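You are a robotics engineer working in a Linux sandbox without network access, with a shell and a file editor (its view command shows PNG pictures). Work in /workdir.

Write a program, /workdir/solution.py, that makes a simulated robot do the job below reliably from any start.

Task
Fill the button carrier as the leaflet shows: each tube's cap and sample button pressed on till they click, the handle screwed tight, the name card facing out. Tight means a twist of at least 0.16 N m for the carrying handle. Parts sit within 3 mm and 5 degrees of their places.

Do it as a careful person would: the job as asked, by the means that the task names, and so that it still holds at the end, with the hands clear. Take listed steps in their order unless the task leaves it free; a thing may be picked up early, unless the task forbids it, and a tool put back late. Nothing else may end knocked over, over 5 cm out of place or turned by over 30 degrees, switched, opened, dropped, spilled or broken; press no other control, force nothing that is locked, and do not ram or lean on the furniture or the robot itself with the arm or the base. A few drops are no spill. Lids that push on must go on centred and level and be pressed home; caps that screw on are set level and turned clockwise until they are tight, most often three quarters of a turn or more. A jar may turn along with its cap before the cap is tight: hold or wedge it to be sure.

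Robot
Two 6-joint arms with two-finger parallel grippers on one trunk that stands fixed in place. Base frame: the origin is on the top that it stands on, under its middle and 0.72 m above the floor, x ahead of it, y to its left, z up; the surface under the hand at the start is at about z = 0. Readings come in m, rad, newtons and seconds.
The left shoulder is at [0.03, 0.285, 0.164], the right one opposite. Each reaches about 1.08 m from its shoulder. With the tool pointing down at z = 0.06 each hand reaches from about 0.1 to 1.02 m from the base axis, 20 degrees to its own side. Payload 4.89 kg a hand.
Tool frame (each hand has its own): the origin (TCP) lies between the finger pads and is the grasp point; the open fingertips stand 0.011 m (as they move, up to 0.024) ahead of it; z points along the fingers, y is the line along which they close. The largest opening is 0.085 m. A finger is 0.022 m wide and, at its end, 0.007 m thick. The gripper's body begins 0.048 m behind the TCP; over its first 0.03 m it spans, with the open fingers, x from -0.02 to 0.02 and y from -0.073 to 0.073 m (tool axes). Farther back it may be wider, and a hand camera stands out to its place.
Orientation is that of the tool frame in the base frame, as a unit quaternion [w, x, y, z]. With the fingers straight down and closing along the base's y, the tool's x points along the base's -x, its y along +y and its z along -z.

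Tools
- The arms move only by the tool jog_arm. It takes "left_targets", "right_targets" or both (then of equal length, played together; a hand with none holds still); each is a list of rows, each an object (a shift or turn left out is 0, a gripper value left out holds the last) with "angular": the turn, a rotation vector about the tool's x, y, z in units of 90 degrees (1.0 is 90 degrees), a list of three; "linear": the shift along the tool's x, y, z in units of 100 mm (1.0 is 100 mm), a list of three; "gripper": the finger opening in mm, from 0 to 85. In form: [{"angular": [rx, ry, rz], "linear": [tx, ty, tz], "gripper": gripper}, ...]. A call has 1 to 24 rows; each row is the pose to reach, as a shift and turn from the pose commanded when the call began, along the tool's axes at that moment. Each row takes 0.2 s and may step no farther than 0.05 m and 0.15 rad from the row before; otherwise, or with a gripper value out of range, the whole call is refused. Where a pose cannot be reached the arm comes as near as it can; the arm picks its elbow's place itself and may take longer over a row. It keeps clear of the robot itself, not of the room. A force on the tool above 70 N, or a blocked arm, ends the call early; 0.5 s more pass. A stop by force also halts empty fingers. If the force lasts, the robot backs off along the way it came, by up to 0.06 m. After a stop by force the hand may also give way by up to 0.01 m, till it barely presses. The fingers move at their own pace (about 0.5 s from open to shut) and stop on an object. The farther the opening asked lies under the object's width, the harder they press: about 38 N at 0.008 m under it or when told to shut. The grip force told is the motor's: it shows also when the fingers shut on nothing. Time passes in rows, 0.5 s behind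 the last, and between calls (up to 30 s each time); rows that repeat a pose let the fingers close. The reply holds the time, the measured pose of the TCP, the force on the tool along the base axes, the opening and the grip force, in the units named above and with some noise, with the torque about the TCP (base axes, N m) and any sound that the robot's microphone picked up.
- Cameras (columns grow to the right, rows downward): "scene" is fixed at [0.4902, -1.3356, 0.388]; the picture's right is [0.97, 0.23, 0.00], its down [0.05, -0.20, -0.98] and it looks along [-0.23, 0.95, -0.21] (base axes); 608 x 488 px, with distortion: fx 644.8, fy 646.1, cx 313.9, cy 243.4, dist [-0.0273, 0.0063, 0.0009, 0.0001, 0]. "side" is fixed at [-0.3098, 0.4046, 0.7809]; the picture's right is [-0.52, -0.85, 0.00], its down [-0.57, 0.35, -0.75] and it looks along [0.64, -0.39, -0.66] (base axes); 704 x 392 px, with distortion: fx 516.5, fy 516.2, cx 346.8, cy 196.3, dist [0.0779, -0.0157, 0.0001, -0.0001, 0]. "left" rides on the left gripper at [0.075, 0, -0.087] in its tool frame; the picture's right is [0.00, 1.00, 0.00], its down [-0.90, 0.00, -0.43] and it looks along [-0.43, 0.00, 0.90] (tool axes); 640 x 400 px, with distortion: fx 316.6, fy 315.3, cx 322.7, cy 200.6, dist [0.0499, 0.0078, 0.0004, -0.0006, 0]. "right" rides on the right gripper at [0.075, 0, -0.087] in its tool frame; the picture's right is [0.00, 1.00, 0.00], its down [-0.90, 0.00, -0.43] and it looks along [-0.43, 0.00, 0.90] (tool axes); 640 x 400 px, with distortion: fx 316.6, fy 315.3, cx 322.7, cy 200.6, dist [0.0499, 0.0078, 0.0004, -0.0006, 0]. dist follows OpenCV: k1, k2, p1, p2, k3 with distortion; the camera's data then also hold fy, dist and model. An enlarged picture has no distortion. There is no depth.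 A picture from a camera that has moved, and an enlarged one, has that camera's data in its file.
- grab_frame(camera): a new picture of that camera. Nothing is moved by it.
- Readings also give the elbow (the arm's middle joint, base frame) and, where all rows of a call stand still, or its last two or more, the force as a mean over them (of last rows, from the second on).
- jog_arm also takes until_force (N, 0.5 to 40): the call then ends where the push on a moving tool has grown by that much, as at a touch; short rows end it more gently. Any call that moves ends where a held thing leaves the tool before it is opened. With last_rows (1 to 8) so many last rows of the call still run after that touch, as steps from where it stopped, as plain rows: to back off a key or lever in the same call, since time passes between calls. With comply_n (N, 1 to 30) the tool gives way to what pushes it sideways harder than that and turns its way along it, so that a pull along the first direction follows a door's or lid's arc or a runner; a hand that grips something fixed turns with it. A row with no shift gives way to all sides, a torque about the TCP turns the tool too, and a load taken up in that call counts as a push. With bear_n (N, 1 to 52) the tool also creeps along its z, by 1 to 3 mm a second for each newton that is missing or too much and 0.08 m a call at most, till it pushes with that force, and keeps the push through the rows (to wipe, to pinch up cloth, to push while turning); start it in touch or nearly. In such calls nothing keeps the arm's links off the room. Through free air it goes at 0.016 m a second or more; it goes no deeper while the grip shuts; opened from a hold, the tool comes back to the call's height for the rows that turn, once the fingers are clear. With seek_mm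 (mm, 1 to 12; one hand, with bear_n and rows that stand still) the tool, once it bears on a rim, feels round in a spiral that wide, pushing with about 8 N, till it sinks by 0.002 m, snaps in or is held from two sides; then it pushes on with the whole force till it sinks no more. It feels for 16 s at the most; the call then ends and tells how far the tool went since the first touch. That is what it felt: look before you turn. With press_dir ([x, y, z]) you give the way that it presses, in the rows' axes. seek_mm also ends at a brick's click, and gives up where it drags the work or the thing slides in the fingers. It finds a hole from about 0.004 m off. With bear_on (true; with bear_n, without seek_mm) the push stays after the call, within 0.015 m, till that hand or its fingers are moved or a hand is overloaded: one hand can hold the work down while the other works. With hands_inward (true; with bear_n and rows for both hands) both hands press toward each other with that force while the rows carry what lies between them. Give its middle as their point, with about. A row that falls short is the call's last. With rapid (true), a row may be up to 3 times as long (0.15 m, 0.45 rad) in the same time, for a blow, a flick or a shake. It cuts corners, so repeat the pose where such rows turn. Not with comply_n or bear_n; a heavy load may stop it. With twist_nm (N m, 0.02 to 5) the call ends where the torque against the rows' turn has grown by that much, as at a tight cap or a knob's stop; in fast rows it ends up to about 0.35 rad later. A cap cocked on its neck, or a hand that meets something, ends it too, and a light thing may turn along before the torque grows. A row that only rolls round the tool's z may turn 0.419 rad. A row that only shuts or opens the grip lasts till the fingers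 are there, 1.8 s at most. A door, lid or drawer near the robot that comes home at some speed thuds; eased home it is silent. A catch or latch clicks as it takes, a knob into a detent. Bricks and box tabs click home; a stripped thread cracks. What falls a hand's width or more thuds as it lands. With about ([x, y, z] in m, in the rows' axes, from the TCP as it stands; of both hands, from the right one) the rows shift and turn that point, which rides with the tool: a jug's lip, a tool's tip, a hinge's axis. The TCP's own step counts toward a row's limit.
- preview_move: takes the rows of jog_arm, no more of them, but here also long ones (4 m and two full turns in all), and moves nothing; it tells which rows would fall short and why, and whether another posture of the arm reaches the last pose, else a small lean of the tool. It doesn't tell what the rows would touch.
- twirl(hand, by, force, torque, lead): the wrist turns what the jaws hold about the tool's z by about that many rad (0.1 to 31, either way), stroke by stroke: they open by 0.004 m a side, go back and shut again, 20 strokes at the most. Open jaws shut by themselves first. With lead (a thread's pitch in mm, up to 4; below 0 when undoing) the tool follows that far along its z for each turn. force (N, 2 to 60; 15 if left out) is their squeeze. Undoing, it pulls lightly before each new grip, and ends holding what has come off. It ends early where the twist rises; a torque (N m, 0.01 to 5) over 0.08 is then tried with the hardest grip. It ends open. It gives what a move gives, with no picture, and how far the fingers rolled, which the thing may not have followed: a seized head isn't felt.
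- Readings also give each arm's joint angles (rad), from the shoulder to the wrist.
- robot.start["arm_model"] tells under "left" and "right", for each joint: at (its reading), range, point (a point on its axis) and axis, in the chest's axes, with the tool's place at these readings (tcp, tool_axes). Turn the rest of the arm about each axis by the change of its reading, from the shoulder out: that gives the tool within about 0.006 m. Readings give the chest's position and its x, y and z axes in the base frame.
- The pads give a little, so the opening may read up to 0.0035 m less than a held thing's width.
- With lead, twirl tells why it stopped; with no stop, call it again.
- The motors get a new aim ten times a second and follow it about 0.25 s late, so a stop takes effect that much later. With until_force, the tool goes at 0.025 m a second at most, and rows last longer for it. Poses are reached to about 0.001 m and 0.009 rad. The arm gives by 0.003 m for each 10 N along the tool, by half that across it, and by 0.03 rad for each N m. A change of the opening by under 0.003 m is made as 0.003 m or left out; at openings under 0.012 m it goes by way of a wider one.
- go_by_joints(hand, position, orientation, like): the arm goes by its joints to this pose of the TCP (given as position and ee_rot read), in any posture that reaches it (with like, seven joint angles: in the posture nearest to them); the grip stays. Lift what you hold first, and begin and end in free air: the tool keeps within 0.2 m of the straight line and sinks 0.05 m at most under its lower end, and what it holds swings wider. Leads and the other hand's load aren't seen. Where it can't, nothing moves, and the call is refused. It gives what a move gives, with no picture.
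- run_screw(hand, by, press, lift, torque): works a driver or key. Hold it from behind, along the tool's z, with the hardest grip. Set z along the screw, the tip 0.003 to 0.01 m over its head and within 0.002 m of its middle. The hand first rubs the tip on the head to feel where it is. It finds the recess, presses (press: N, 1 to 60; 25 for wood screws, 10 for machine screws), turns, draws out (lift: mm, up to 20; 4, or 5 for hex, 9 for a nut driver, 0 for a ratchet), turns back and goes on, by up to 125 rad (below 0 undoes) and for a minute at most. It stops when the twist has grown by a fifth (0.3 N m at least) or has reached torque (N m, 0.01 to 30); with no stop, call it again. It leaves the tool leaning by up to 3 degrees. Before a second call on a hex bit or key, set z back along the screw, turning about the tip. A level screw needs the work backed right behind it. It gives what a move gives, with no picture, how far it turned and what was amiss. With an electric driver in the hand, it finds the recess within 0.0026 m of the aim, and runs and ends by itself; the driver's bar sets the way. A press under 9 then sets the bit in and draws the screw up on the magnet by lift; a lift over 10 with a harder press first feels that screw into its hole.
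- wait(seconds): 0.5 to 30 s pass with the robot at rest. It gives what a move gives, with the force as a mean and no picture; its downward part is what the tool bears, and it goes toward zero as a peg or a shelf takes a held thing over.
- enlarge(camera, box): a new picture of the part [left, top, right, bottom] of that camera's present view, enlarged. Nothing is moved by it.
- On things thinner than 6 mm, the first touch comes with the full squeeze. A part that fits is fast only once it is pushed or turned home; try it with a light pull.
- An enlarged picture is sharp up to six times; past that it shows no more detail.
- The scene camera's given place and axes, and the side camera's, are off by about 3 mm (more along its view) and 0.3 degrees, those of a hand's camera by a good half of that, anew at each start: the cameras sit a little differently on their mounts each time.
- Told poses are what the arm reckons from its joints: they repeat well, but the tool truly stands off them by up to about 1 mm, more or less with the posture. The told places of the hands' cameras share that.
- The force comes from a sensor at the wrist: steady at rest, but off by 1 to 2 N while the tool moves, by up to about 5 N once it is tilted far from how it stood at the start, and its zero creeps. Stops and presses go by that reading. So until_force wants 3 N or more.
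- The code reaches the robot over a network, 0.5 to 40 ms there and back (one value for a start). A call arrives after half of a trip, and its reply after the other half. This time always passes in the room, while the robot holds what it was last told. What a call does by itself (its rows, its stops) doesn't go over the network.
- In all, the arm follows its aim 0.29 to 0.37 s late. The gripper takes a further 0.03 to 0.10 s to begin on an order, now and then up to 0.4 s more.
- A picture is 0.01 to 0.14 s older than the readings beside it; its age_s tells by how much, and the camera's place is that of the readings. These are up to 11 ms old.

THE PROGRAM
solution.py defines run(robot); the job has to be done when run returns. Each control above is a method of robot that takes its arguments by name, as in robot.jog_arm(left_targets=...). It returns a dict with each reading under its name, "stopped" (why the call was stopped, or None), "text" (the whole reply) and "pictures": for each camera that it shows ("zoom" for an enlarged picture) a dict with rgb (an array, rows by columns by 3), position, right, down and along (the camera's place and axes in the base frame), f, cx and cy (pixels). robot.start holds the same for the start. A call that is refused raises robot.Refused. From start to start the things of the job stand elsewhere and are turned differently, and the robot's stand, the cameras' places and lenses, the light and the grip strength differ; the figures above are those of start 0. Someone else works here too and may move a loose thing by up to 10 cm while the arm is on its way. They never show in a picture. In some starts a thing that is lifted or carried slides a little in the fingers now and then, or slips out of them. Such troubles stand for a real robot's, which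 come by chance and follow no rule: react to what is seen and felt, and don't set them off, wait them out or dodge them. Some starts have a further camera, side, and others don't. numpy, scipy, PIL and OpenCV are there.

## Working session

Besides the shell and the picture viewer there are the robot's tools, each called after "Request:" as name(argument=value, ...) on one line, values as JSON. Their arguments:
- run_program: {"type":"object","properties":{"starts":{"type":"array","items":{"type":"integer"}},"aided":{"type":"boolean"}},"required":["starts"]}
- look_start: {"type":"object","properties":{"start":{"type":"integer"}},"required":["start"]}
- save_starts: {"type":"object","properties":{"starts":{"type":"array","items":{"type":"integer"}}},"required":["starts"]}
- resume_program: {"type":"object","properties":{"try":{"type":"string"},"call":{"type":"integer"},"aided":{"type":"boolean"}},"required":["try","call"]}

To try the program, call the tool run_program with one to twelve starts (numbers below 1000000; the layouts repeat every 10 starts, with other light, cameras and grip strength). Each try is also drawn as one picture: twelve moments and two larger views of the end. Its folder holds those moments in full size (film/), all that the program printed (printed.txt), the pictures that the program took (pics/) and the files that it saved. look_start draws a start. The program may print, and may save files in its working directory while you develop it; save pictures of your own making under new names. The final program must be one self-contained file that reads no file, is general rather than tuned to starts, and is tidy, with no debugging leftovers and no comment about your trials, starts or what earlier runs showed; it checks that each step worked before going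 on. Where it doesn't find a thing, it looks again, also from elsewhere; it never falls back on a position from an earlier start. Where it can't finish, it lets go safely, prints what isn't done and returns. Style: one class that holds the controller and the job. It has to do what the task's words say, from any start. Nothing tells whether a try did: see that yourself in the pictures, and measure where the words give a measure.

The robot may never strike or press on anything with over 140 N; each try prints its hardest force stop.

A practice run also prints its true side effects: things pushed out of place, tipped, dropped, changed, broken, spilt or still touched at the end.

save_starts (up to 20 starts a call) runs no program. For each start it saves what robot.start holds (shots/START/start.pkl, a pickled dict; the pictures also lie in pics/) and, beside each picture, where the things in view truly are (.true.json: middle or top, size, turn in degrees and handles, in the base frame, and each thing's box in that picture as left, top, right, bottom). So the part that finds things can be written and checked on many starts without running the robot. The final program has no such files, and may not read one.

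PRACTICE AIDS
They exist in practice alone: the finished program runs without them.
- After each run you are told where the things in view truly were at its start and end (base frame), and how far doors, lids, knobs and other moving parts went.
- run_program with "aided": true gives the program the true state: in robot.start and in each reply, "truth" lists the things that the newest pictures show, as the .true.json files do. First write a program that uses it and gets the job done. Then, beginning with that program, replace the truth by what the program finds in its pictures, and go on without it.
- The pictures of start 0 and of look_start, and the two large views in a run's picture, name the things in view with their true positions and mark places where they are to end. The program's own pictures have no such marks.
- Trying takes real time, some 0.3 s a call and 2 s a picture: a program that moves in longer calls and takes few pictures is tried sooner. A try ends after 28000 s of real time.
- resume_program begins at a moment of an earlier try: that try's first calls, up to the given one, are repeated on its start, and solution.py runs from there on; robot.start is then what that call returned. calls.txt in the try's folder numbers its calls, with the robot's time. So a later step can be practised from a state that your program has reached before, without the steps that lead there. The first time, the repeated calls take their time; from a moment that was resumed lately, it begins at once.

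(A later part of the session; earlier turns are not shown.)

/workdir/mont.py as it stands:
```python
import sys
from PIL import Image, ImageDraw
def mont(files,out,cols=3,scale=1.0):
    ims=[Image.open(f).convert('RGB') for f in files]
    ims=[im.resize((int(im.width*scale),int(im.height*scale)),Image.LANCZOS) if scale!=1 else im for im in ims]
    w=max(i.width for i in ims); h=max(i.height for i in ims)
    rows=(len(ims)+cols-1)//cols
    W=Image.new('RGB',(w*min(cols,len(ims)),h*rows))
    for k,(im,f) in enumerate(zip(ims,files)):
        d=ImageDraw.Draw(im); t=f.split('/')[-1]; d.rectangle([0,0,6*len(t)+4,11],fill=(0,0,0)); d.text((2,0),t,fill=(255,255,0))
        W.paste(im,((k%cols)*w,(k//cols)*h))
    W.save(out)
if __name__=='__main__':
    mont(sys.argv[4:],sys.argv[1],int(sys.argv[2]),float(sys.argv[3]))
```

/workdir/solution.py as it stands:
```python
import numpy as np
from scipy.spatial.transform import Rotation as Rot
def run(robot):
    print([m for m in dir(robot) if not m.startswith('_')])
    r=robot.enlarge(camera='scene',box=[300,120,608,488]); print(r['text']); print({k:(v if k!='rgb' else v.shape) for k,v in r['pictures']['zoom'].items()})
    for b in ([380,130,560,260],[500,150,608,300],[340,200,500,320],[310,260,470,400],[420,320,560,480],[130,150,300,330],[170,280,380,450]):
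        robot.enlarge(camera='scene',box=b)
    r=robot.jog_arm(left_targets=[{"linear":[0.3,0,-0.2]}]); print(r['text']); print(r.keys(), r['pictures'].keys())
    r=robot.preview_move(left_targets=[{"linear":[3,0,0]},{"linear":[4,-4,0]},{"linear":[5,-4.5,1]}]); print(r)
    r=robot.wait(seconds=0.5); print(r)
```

View /workdir/v/m.png

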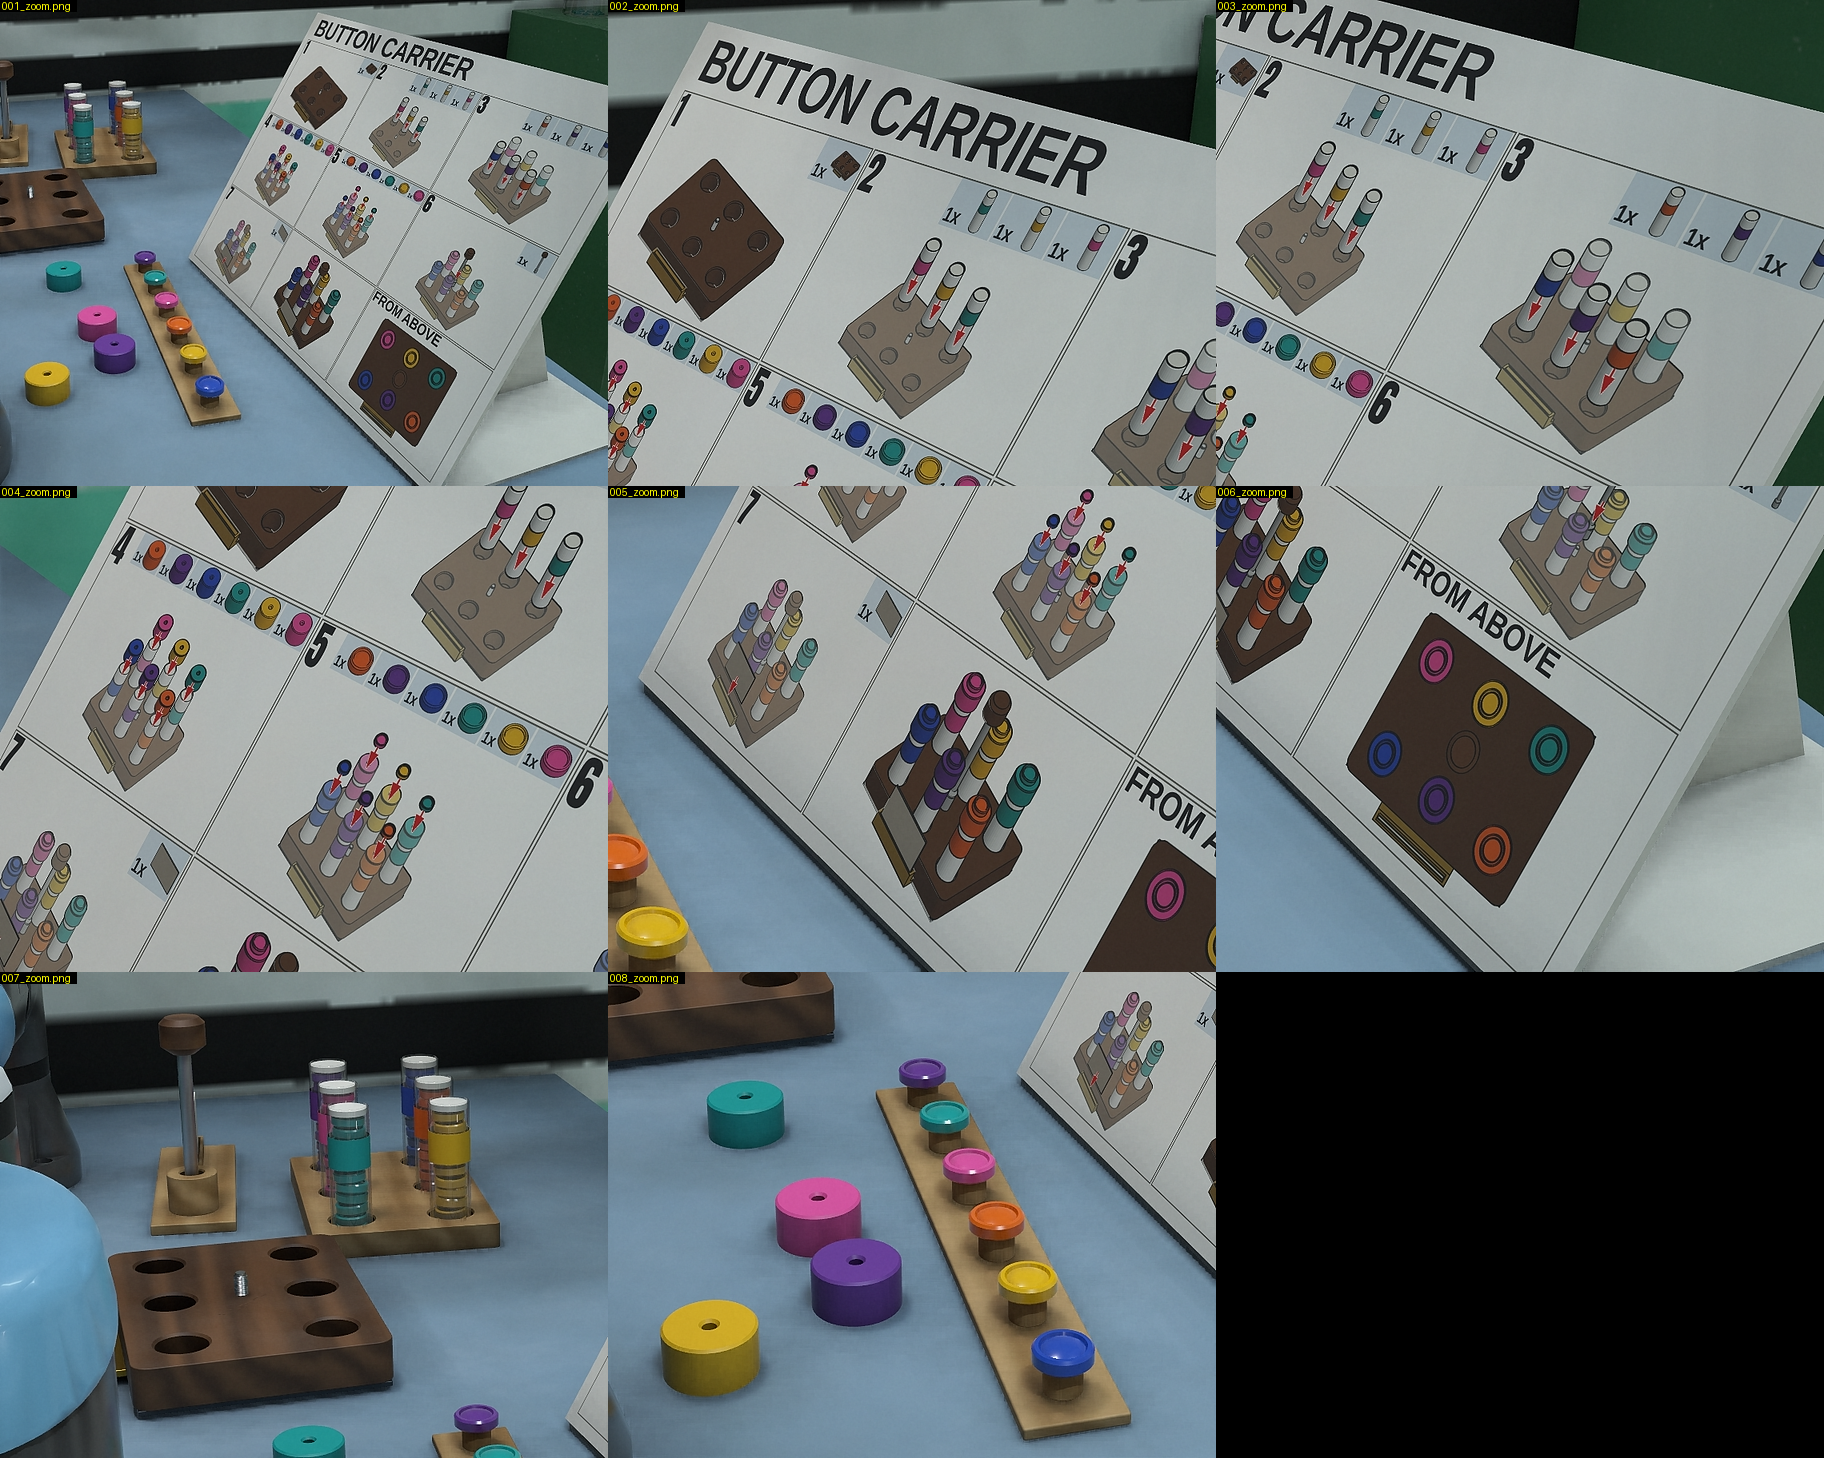

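```bash
cd /workdir; cat > base0.py <<'EOF'
import numpy as np
from scipy.spatial.transform import Rotation as Rot
def down(yaw=0,tilt=0):
    R=np.array([[-1,0,0],[0,1,0],[0,0,-1.]])
    return Rot.from_euler('z',yaw,degrees=True).as_matrix()@R@Rot.from_euler('y',tilt,degrees=True).as_matrix()
class B:
    def __init__(s,robot): s.robot=robot; s.r=robot.start
    def pose(s,h):
        q=s.r[h+'_ee_rot']; return np.array(s.r[h+'_position']),Rot.from_quat([q[1],q[2],q[3],q[0]]).as_matrix()
    def move(s,h,p,R=None,grip=None,step=0.04,**kw):
        for _ in range(4):
            p0,R0=s.pose(h)
            if R is None: R=R0
            d=R0.T@(np.array(p)-p0); w=Rot.from_matrix(R0.T@R).as_rotvec()
            n=int(max(1,np.ceil(np.linalg.norm(d)/step),np.ceil(np.linalg.norm(w)/0.13)))
            rows=[{'linear':list(d*10*(i+1)/n),'angular':list(w/(np.pi/2)*(i+1)/n)} for i in range(min(n,24))]
            if grip is not None:
                for x in rows: x['gripper']=grip
            s.r=s.robot.jog_arm(**{h+'_targets':rows},**kw)
            if n<=24: break
        p1,R1=s.pose(h)
        print(h,'move',np.round(p,3),'err',np.round((p1-p)*1000,1),round(float(np.linalg.norm(Rot.from_matrix(R1.T@R).as_rotvec())),3),s.r['stopped'],s.r[h+'_joint angles'],[l for l in s.r['text'].split('\n') if ':' not in l or 'short' in l or 'sound' in l])
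    def look(s,h,c,yaw,tilt=25.5,grip=None):
        R=down(yaw,tilt); s.move(h,np.array(c)-R@np.array([0.075,0,-0.087]),R,grip)
    def pic(s,h): return s.robot.grab_frame(camera=h)
    def zoom(s,h,c,k):
        return s.robot.enlarge(camera=h,box=[int(c[0]-320/k),int(c[1]-200/k),int(c[0]+320/k),int(c[1]+200/k)])
EOF
cat base0.py > solution.py; cat >> solution.py <<'EOF'
def run(robot):
    b=B(robot)
    b.move('right',[0.5,-0.35,0.42])
    b.look('left',[0.3,0.1,0.45],0); b.pic('left'); b.pic('scene'); b.pic('side')
    b.look('left',[0.22,0.02,0.27],0); b.pic('left'); b.zoom('left',(320,200),2)
    b.look('left',[0.22,0.02,0.27],0,grip=0); b.pic('left');
    b.look('left',[0.33,0.26,0.30],0,grip=85); b.pic('left'); b.zoom('left',(320,200),2)
    b.look('left',[0.33,0.26,0.30],0,tilt=60); b.pic('left'); b.zoom('left',(320,200),2)
    b.move('left',[0.45,0.35,0.35],down())
    b.look('right',[0.25,-0.25,0.45],0); b.pic('right')
    b.look('right',[0.25,-0.25,0.30],0); b.pic('right'); b.zoom('right',(320,200),2)
    b.look('right',[0.22,-0.3,0.36],0,-10); b.pic('right'); b.zoom('right',(320,200),2); b.pic('scene'); b.pic('side')
EOF
```

```text
(no output)
```

Request:
run_program(starts=[7])

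```text
start 7: the program ran to its end; ended at 19 s after 27 calls; force stops 0; side effects: none; picture: runs/003_start7/film.png
truly, at the start (base frame, m): pink button tube middle [0.313, 0.254, 0.053], turned -95.0 degrees; yellow button tube middle [0.377, 0.181, 0.053], turned -95.0 degrees; teal button tube middle [0.308, 0.187, 0.053], turned -95.0 degrees; blue button tube middle [0.388, 0.317, 0.053], turned -95.0 degrees; purple button tube middle [0.318, 0.322, 0.053], turned -95.0 degrees; orange button tube middle [0.383, 0.249, 0.053], turned -95.0 degrees; name card middle [0.222, 0.389, 0.033], turned -97.0 degrees; pink cap middle [0.23, -0.274, 0.01], turned -178.0 degrees; pink sample button middle [0.298, -0.269, 0.018], turned 177.0 degrees; yellow cap middle [0.171, -0.359, 0.01], turned 161.0 degrees; yellow sample button middle [0.292, -0.369, 0.018], turned 177.0 degrees; teal cap middle [0.217, -0.165, 0.01], turned -175.0 degrees; teal sample button middle [0.301, -0.219, 0.018], turned 177.0 degrees; blue cap middle [0.074, -0.25, 0.01], turned -179.0 degrees; blue sample button middle [0.29, -0.419, 0.018], turned 177.0 degrees; purple cap middle [0.233, -0.33, 0.01], turned 180.0 degrees
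truly, at the end (base frame, m): pink button tube middle [0.313, 0.254, 0.053], turned -95.0 degrees; yellow button tube middle [0.377, 0.181, 0.053], turned -95.0 degrees; teal button tube middle [0.308, 0.187, 0.053], turned -95.0 degrees; blue button tube middle [0.388, 0.317, 0.053], turned -95.0 degrees; purple button tube middle [0.318, 0.322, 0.053], turned -95.0 degrees; orange button tube middle [0.383, 0.249, 0.053], turned -95.0 degrees; name card middle [0.222, 0.389, 0.033], turned -97.0 degrees; pink cap middle [0.23, -0.274, 0.01], turned -178.0 degrees; pink sample button middle [0.298, -0.269, 0.018], turned 177.0 degrees; yellow cap middle [0.171, -0.359, 0.01], turned 161.0 degrees; yellow sample button middle [0.292, -0.369, 0.018], turned 177.0 degrees; teal cap middle [0.217, -0.165, 0.01], turned -175.0 degrees; teal sample button middle [0.301, -0.219, 0.018], turned 177.0 degrees; blue cap middle [0.074, -0.25, 0.01], turned -179.0 degrees; blue sample button middle [0.29, -0.419, 0.018], turned 177.0 degrees; purple cap middle [0.233, -0.33, 0.01], turned 180.0 degrees
right move [ 0.5  -0.35  0.42] err [-0.1  0.4  0.1] 0.002 None [-0.148, -0.141, 0.0, 1.513, 1.372, 1.567, -0.147] []
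left move [0.33  0.1   0.339] err [-0.2  0.   0. ] 0.005 None [0.433, -0.023, 0.0, 1.573, 1.141, 1.391, 0.4] []
left move [0.25  0.02  0.159] err [-0.  -0.2  0.7] 0.003 None [0.661, 0.08, 0.0, 1.953, 1.67, 1.3, 0.613] []
left move [0.25  0.02  0.159] err [-0.2 -0.3 -0.4] 0.005 None [0.663, 0.08, 0.0, 1.953, 1.674, 1.3, 0.609] []
left move [0.36  0.26  0.189] err [-0.2  0.2  1.3] 0.004 None [0.063, -0.106, 0.0, 2.028, 1.478, 1.541, 0.054] []
left move [0.292 0.26  0.192] err [ 0.3 -0.2 -0. ] 0.005 None [0.061, 0.129, 0.0, 1.936, 1.023, 1.522, 0.031] []
left move [0.45 0.35 0.35] err [-0.2  0.1 -0.4] 0.004 None [-0.168, -0.283, 0.0, 1.803, 1.52, 1.571, -0.162] []
right move [ 0.28  -0.25   0.339] err [-0.5 -0.1  0. ] 0.005 None [0.112, -0.337, 0.0, 1.817, 1.038, 1.527, 0.103] []
right move [ 0.28  -0.25   0.189] err [-0.1  1.   0.3] 0.004 None [0.108, -0.293, 0.0, 2.175, 1.44, 1.52, 0.098] []
right move [ 0.309 -0.3    0.287] err [ 0.1 -0.1 -0.1] 0.005 None [-0.068, -0.749, 0.0, 2.234, 1.655, 1.56, -0.068] []
```

```bash
cd /workdir; ls runs/003_start7/pics/*.png | xargs -n1 basename | tr '\n' ' '; python3 mont.py v/m.png 3 1 $(ls runs/003_start7/pics/*.png | grep -v 000_ | grep -v -e scene -e side)
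```

```text
000_left.png 000_right.png 000_scene.png 000_side.png 003_left.png 004_scene.png 005_side.png 007_left.png 008_zoom.png 010_left.png 013_left.png 014_zoom.png 016_left.png 017_zoom.png 021_right.png 023_right.png 024_zoom.png 026_right.png 027_zoom.png 028_scene.png 029_side.png 
```

View /workdir/v/m.png

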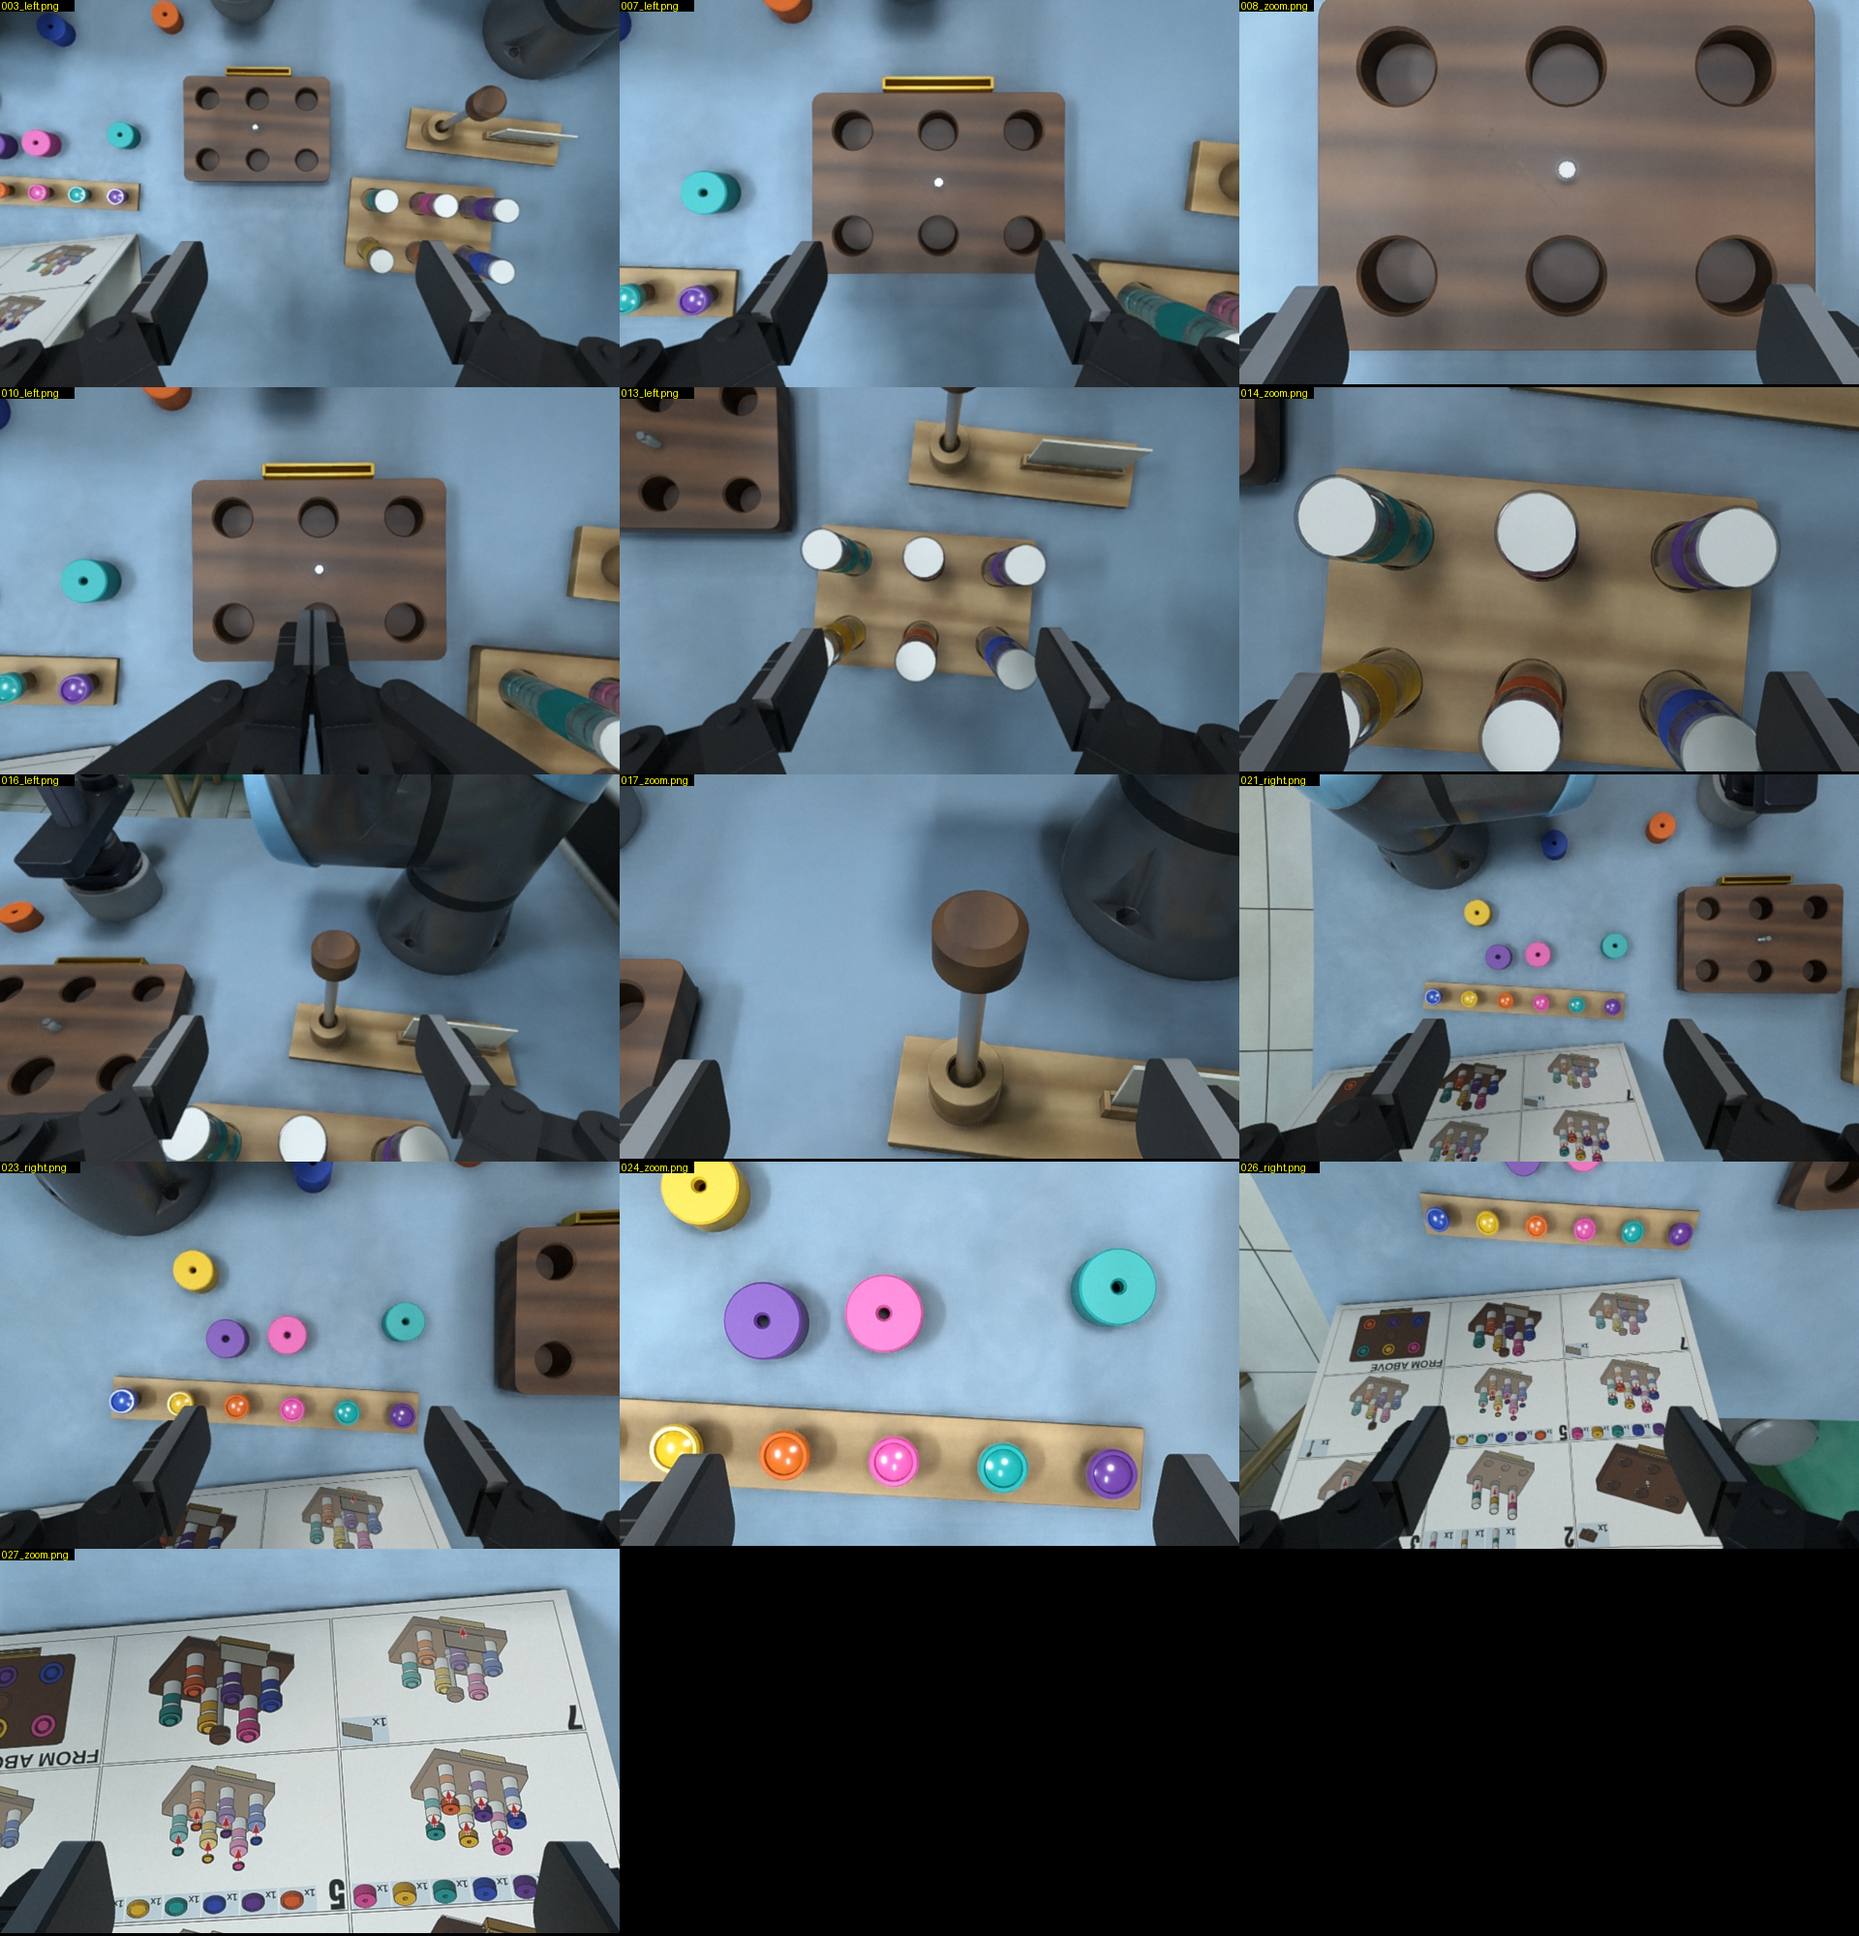

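```bash
cd /workdir; python3 mont.py v/m.png 2 1.3 $(ls runs/003_start7/pics/*.png | grep -v 000_ | grep  -e scene -e side)
```

```text
(no output)
```

View /workdir/v/m.png

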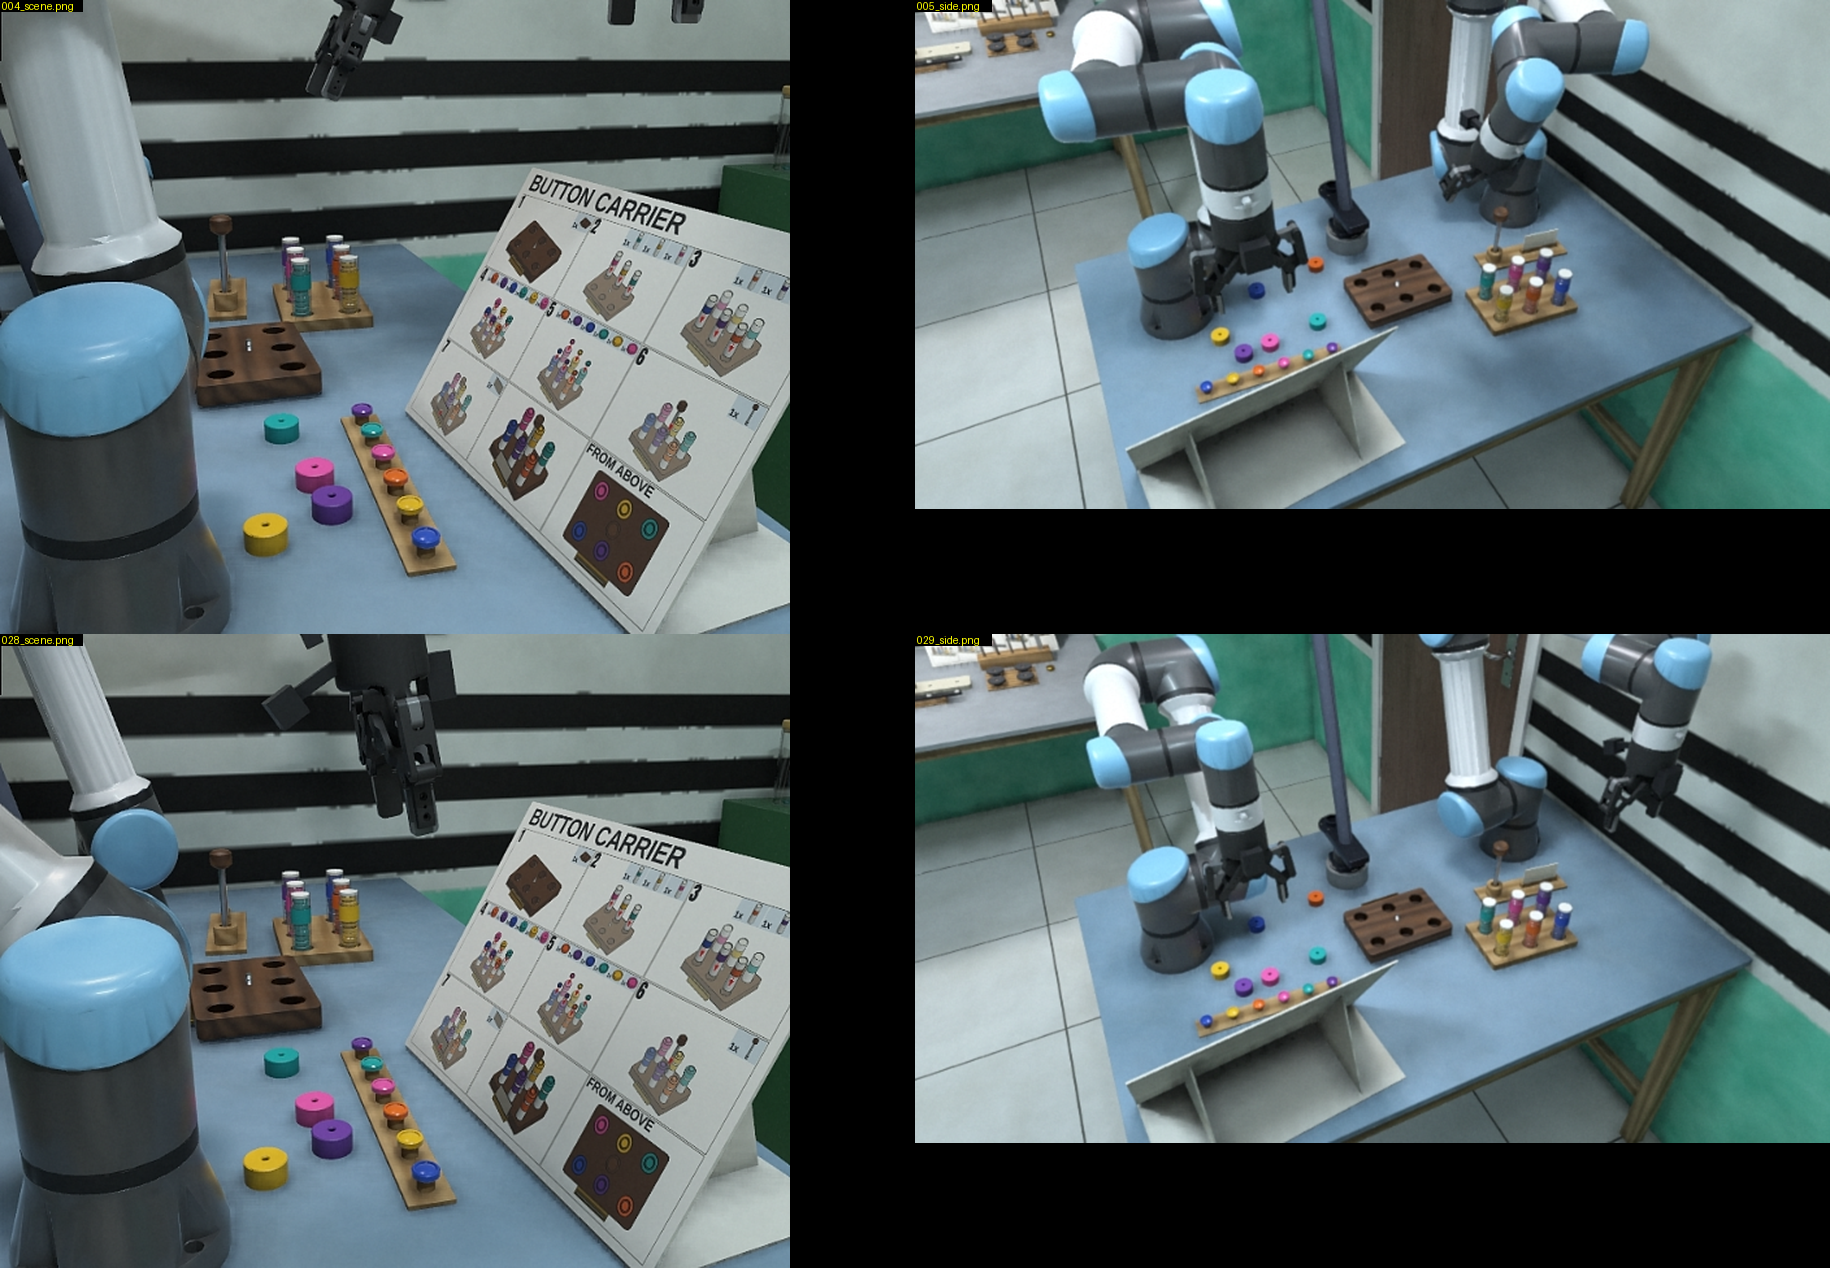

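```bash
cd /workdir; cat > dev.py <<'EOF'
import json, numpy as np, cv2, pickle, glob
from PIL import Image
def load(path):
    d=json.load(open(path.replace('.png','.json')))
    d={k:(np.array(v) if isinstance(v,list) else v) for k,v in d.items()}
    d['rgb']=np.array(Image.open(path).convert('RGB'))
    return d
class Cam:
    def __init__(s,d):
        if isinstance(d,str): d=load(d)
        s.d=d; s.rgb=d['rgb']; s.p=np.array(d['position']); s.R=np.array([d['right'],d['down'],d['along']])
        s.K=np.array([[d['f'],0,d['cx']],[0,d.get('fy',d['f']),d['cy']],[0,0,1]]); s.dist=np.array(d.get('dist',np.zeros(5)),float)
    def proj(s,P):
        P=np.asarray(P,float); c=(P.reshape(-1,3)-s.p)@s.R.T
        return cv2.projectPoints(c,np.zeros(3),np.zeros(3),s.K,s.dist)[0].reshape(P.shape[:-1]+(2,))
    def ray(s,uv):
        uv=np.asarray(uv,float); n=cv2.undistortPoints(uv.reshape(-1,1,2),s.K,s.dist).reshape(-1,2)
        r=np.c_[n,np.ones(len(n))]@s.R; r/=np.linalg.norm(r,axis=1)[:,None]
        return r.reshape(uv.shape[:-1]+(3,))
    def onz(s,uv,z):
        r=s.ray(uv); return s.p+r*((z-s.p[2])/r[...,2:3])
    def ortho(s,c,half,z,res):
        xs=np.arange(-half[0],half[0],res); ys=np.arange(-half[1],half[1],res)
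        X,Y=np.meshgrid(c[0]-xs,c[1]-ys,indexing='ij')
        uv=s.proj(np.stack([X,Y,np.full_like(X,z)],-1)).astype(np.float32)
        return cv2.remap(s.rgb,uv[...,0],uv[...,1],cv2.INTER_CUBIC)
def tri(obs):
    A=np.zeros((3,3)); b=np.zeros(3)
    for c,uv in obs:
        r=c.ray(uv); M=np.eye(3)-np.outer(r,r); A+=M; b+=M@c.p
    P=np.linalg.solve(A,b)
    return P,[np.round(c.proj(P)-uv,1) for c,uv in obs]
def crop(path,box,k,out,grid=10):
    im=np.array(Image.open(path).convert('RGB'))[box[1]:box[3],box[0]:box[2]]
    im=cv2.resize(im,None,fx=k,fy=k,interpolation=cv2.INTER_CUBIC)
    for x in range(-(-box[0]//grid)*grid,box[2],grid):
        X=int((x-box[0]+.5)*k); cv2.line(im,(X,0),(X,8),(255,0,0),1); cv2.putText(im,str(x),(X-10,20),0,0.35,(255,255,0))
    for y in range(-(-box[1]//grid)*grid,box[3],grid):
        Y=int((y-box[1]+.5)*k); cv2.line(im,(0,Y),(8,Y),(255,0,0),1); cv2.putText(im,str(y),(10,Y+4),0,0.35,(255,255,0))
    Image.fromarray(im).save(out)
EOF
cat base0.py > solution.py; cat >> solution.py <<'EOF'
def run(robot):
    b=B(robot)
    b.move('right',[0.5,-0.2,0.42]); b.move('right',[0.45,-0.4,0.42])
    # right hand looks at the post and at the left gripper
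    b.move('left',[0.30,0.1,0.3],down(0))
    b.look('right',[0.30,-0.22,0.35],-90,100); b.pic('right')
    b.move('left',[0.30,0.1,0.3],down(90)); b.pic('right')
    b.move('left',[0.30,0.1,0.3],down(90),grip=40); b.pic('right')
    b.move('left',[0.30,0.1,0.3],down(90),grip=20); b.pic('right')
    b.move('left',[0.30,0.1,0.3],down(90),grip=0); b.pic('right')
    b.move('left',[0.45,0.3,0.4],down(0),grip=85); b.pic('right')
    b.look('right',[0.0,-0.2,0.35],-90,75); b.pic('right')
    b.look('right',[0.05,-0.12,0.35],-90,25); b.pic('right')
    b.move('right',[0.3,-0.2,0.42],down(0)); b.move('right',[0.45,-0.4,0.42])
    b.look('left',[0.25,0.0,0.3],0,75); b.pic('left')
    b.look('left',[0.1,0.05,0.35],0,35); b.pic('left')
    b.look('left',[0.1,0.2,0.3],90,70); b.pic('left')
EOF
```

```text
(no output)
```

Request:
run_program(starts=[4])

```text
start 4: the program ran to its end; ended at 36 s after 27 calls; force stops 0; side effects: none; picture: runs/004_start4/film.png
truly, at the start (base frame, m): pink button tube middle [0.31, 0.264, 0.053], turned -101.0 degrees; yellow button tube middle [0.366, 0.184, 0.053], turned -101.0 degrees; teal button tube middle [0.297, 0.197, 0.053], turned -101.0 degrees; blue button tube middle [0.392, 0.317, 0.053], turned -101.0 degrees; purple button tube middle [0.323, 0.331, 0.053], turned -101.0 degrees; orange button tube middle [0.379, 0.251, 0.053], turned -101.0 degrees; name card middle [-0.026, 0.281, 0.033], turned -93.0 degrees; pink cap middle [0.167, -0.208, 0.01], turned -175.0 degrees; pink sample button middle [0.263, -0.166, 0.018], turned 175.0 degrees; yellow cap middle [0.055, -0.281, 0.01], turned 166.0 degrees; yellow sample button middle [0.255, -0.266, 0.018], turned 175.0 degrees; teal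 cap middle [0.162, -0.099, 0.01], turned 170.0 degrees; teal sample button middle [0.267, -0.116, 0.018], turned 175.0 degrees; blue cap middle [0.067, -0.205, 0.01], turned -179.0 degrees; blue sample button middle [0.251, -0.316, 0.018], turned 175.0 degrees; purple cap middle [0.141, -0.301, 0.01], turned -158.0 degrees
truly, at the end (base frame, m): pink button tube middle [0.31, 0.264, 0.053], turned -101.0 degrees; yellow button tube middle [0.366, 0.184, 0.053], turned -101.0 degrees; teal button tube middle [0.297, 0.197, 0.053], turned -101.0 degrees; blue button tube middle [0.392, 0.317, 0.053], turned -101.0 degrees; purple button tube middle [0.323, 0.331, 0.053], turned -101.0 degrees; orange button tube middle [0.379, 0.251, 0.053], turned -101.0 degrees; name card middle [-0.026, 0.281, 0.033], turned -93.0 degrees; pink cap middle [0.167, -0.208, 0.01], turned -175.0 degrees; pink sample button middle [0.263, -0.166, 0.018], turned 175.0 degrees; yellow cap middle [0.055, -0.281, 0.01], turned 166.0 degrees; yellow sample button middle [0.255, -0.266, 0.018], turned 175.0 degrees; teal cap middle [0.162, -0.099, 0.01], turned 170.0 degrees; teal sample button middle [0.267, -0.116, 0.018], turned 175.0 degrees; blue cap middle [0.067, -0.205, 0.01], turned -179.0 degrees; blue sample button middle [0.251, -0.316, 0.018], turned 175.0 degrees; purple cap middle [0.141, -0.301, 0.01], turned -158.0 degrees
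right move [ 0.5  -0.2   0.42] err [-0.6  0.5 -0.3] 0.003 None [0.188, -0.03, 0.0, 1.414, 1.384, 1.569, 0.188] []
right move [ 0.45 -0.4   0.42] err [ 0.4 -0.6  0.9] 0.002 None [-0.302, -0.272, 0.0, 1.611, 1.339, 1.567, -0.302] []
left move [0.3 0.1 0.3] err [-0.6 -0.3 -0.4] 0.007 None [0.59, -0.272, 0.0, 1.925, 1.655, 1.576, 0.59] []
right move [ 0.3   -0.121  0.291] err [ 0.7 -0.6 -0.6] 0.004 None [-0.328, -0.105, 0.0, 2.372, 0.187, 0.368, -0.482] []
left move [0.3 0.1 0.3] err [0.1 0.1 0.1] 0.003 None [0.586, -0.271, 0.0, 1.922, 1.651, 1.571, 2.159] []
left move [0.3 0.1 0.3] err [0.1 0.1 0. ] 0.0 None [0.586, -0.271, 0.0, 1.922, 1.651, 1.571, 2.157] []
left move [0.3 0.1 0.3] err [0.1 0.1 0. ] 0.0 None [0.586, -0.271, 0.0, 1.922, 1.651, 1.571, 2.157] []
left move [0.3 0.1 0.3] err [0.1 0.1 0. ] 0.0 None [0.586, -0.271, 0.0, 1.922, 1.651, 1.571, 2.157] []
left move [0.45 0.3  0.4 ] err [ 0.5 -0.3 -0.1] 0.007 None [-0.037, -0.237, 0.0, 1.641, 1.4, 1.571, -0.042] []
right move [-0.    -0.135  0.255] err [212.7  10.3  25.1] 0.307 None [-0.648, -0.71, 0.0, 2.585, 0.229, 0.646, -0.059] ["right hand out of reach, approached as far as the arm can: row 3 (row 3: the arm would meet the robot's body; short by 0.025 m and 0.035 rad)"]
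right move [ 0.05  -0.151  0.239] err [160.9  25.8  39.8] 1.162 None [-0.66, -0.738, 0.0, 2.583, 0.227, 0.66, -0.035] ["right hand out of reach, approached as far as the arm can: row 1 (row 1: the arm would meet the robot's body; short by 0.015 m and 0.105 rad)"]
right move [ 0.3  -0.2   0.42] err [-0.8 -0.9  0.7] 0.004 None [0.318, -0.438, 0.0, 1.716, 1.281, 1.573, 0.318] []
right move [ 0.45 -0.4   0.42] err [ 0.5 -0.1 -1.7] 0.006 None [-0.302, -0.274, 0.0, 1.621, 1.347, 1.567, -0.3] []
left move [0.185 0.    0.205] err [ 0.3  0.1 -0. ] 0.005 None [0.62, 0.396, 0.0, 1.689, 0.836, 0.979, 0.185] []
left move [0.112 0.05  0.236] err [ 0.6 -0.3 -0. ] 0.005 None [0.764, -0.175, 0.0, 2.012, 1.374, 1.159, 0.667] []
left move [0.1   0.144 0.2  ] err [  3.1 -30.4  11.6] 0.518 None [-0.154, -0.988, 0.0, 2.55, 0.808, 0.759, 0.536] ["left hand out of reach, approached as far as the arm can: row 10 (row 10: the arm would meet the robot's body; short by 0.008 m and 0.14 rad)"]
```

```bash
cd /workdir; python3 mont.py v/m.png 3 1 $(ls runs/004_start4/pics/*.png | grep -v 000_ )
```

```text
(no output)
```

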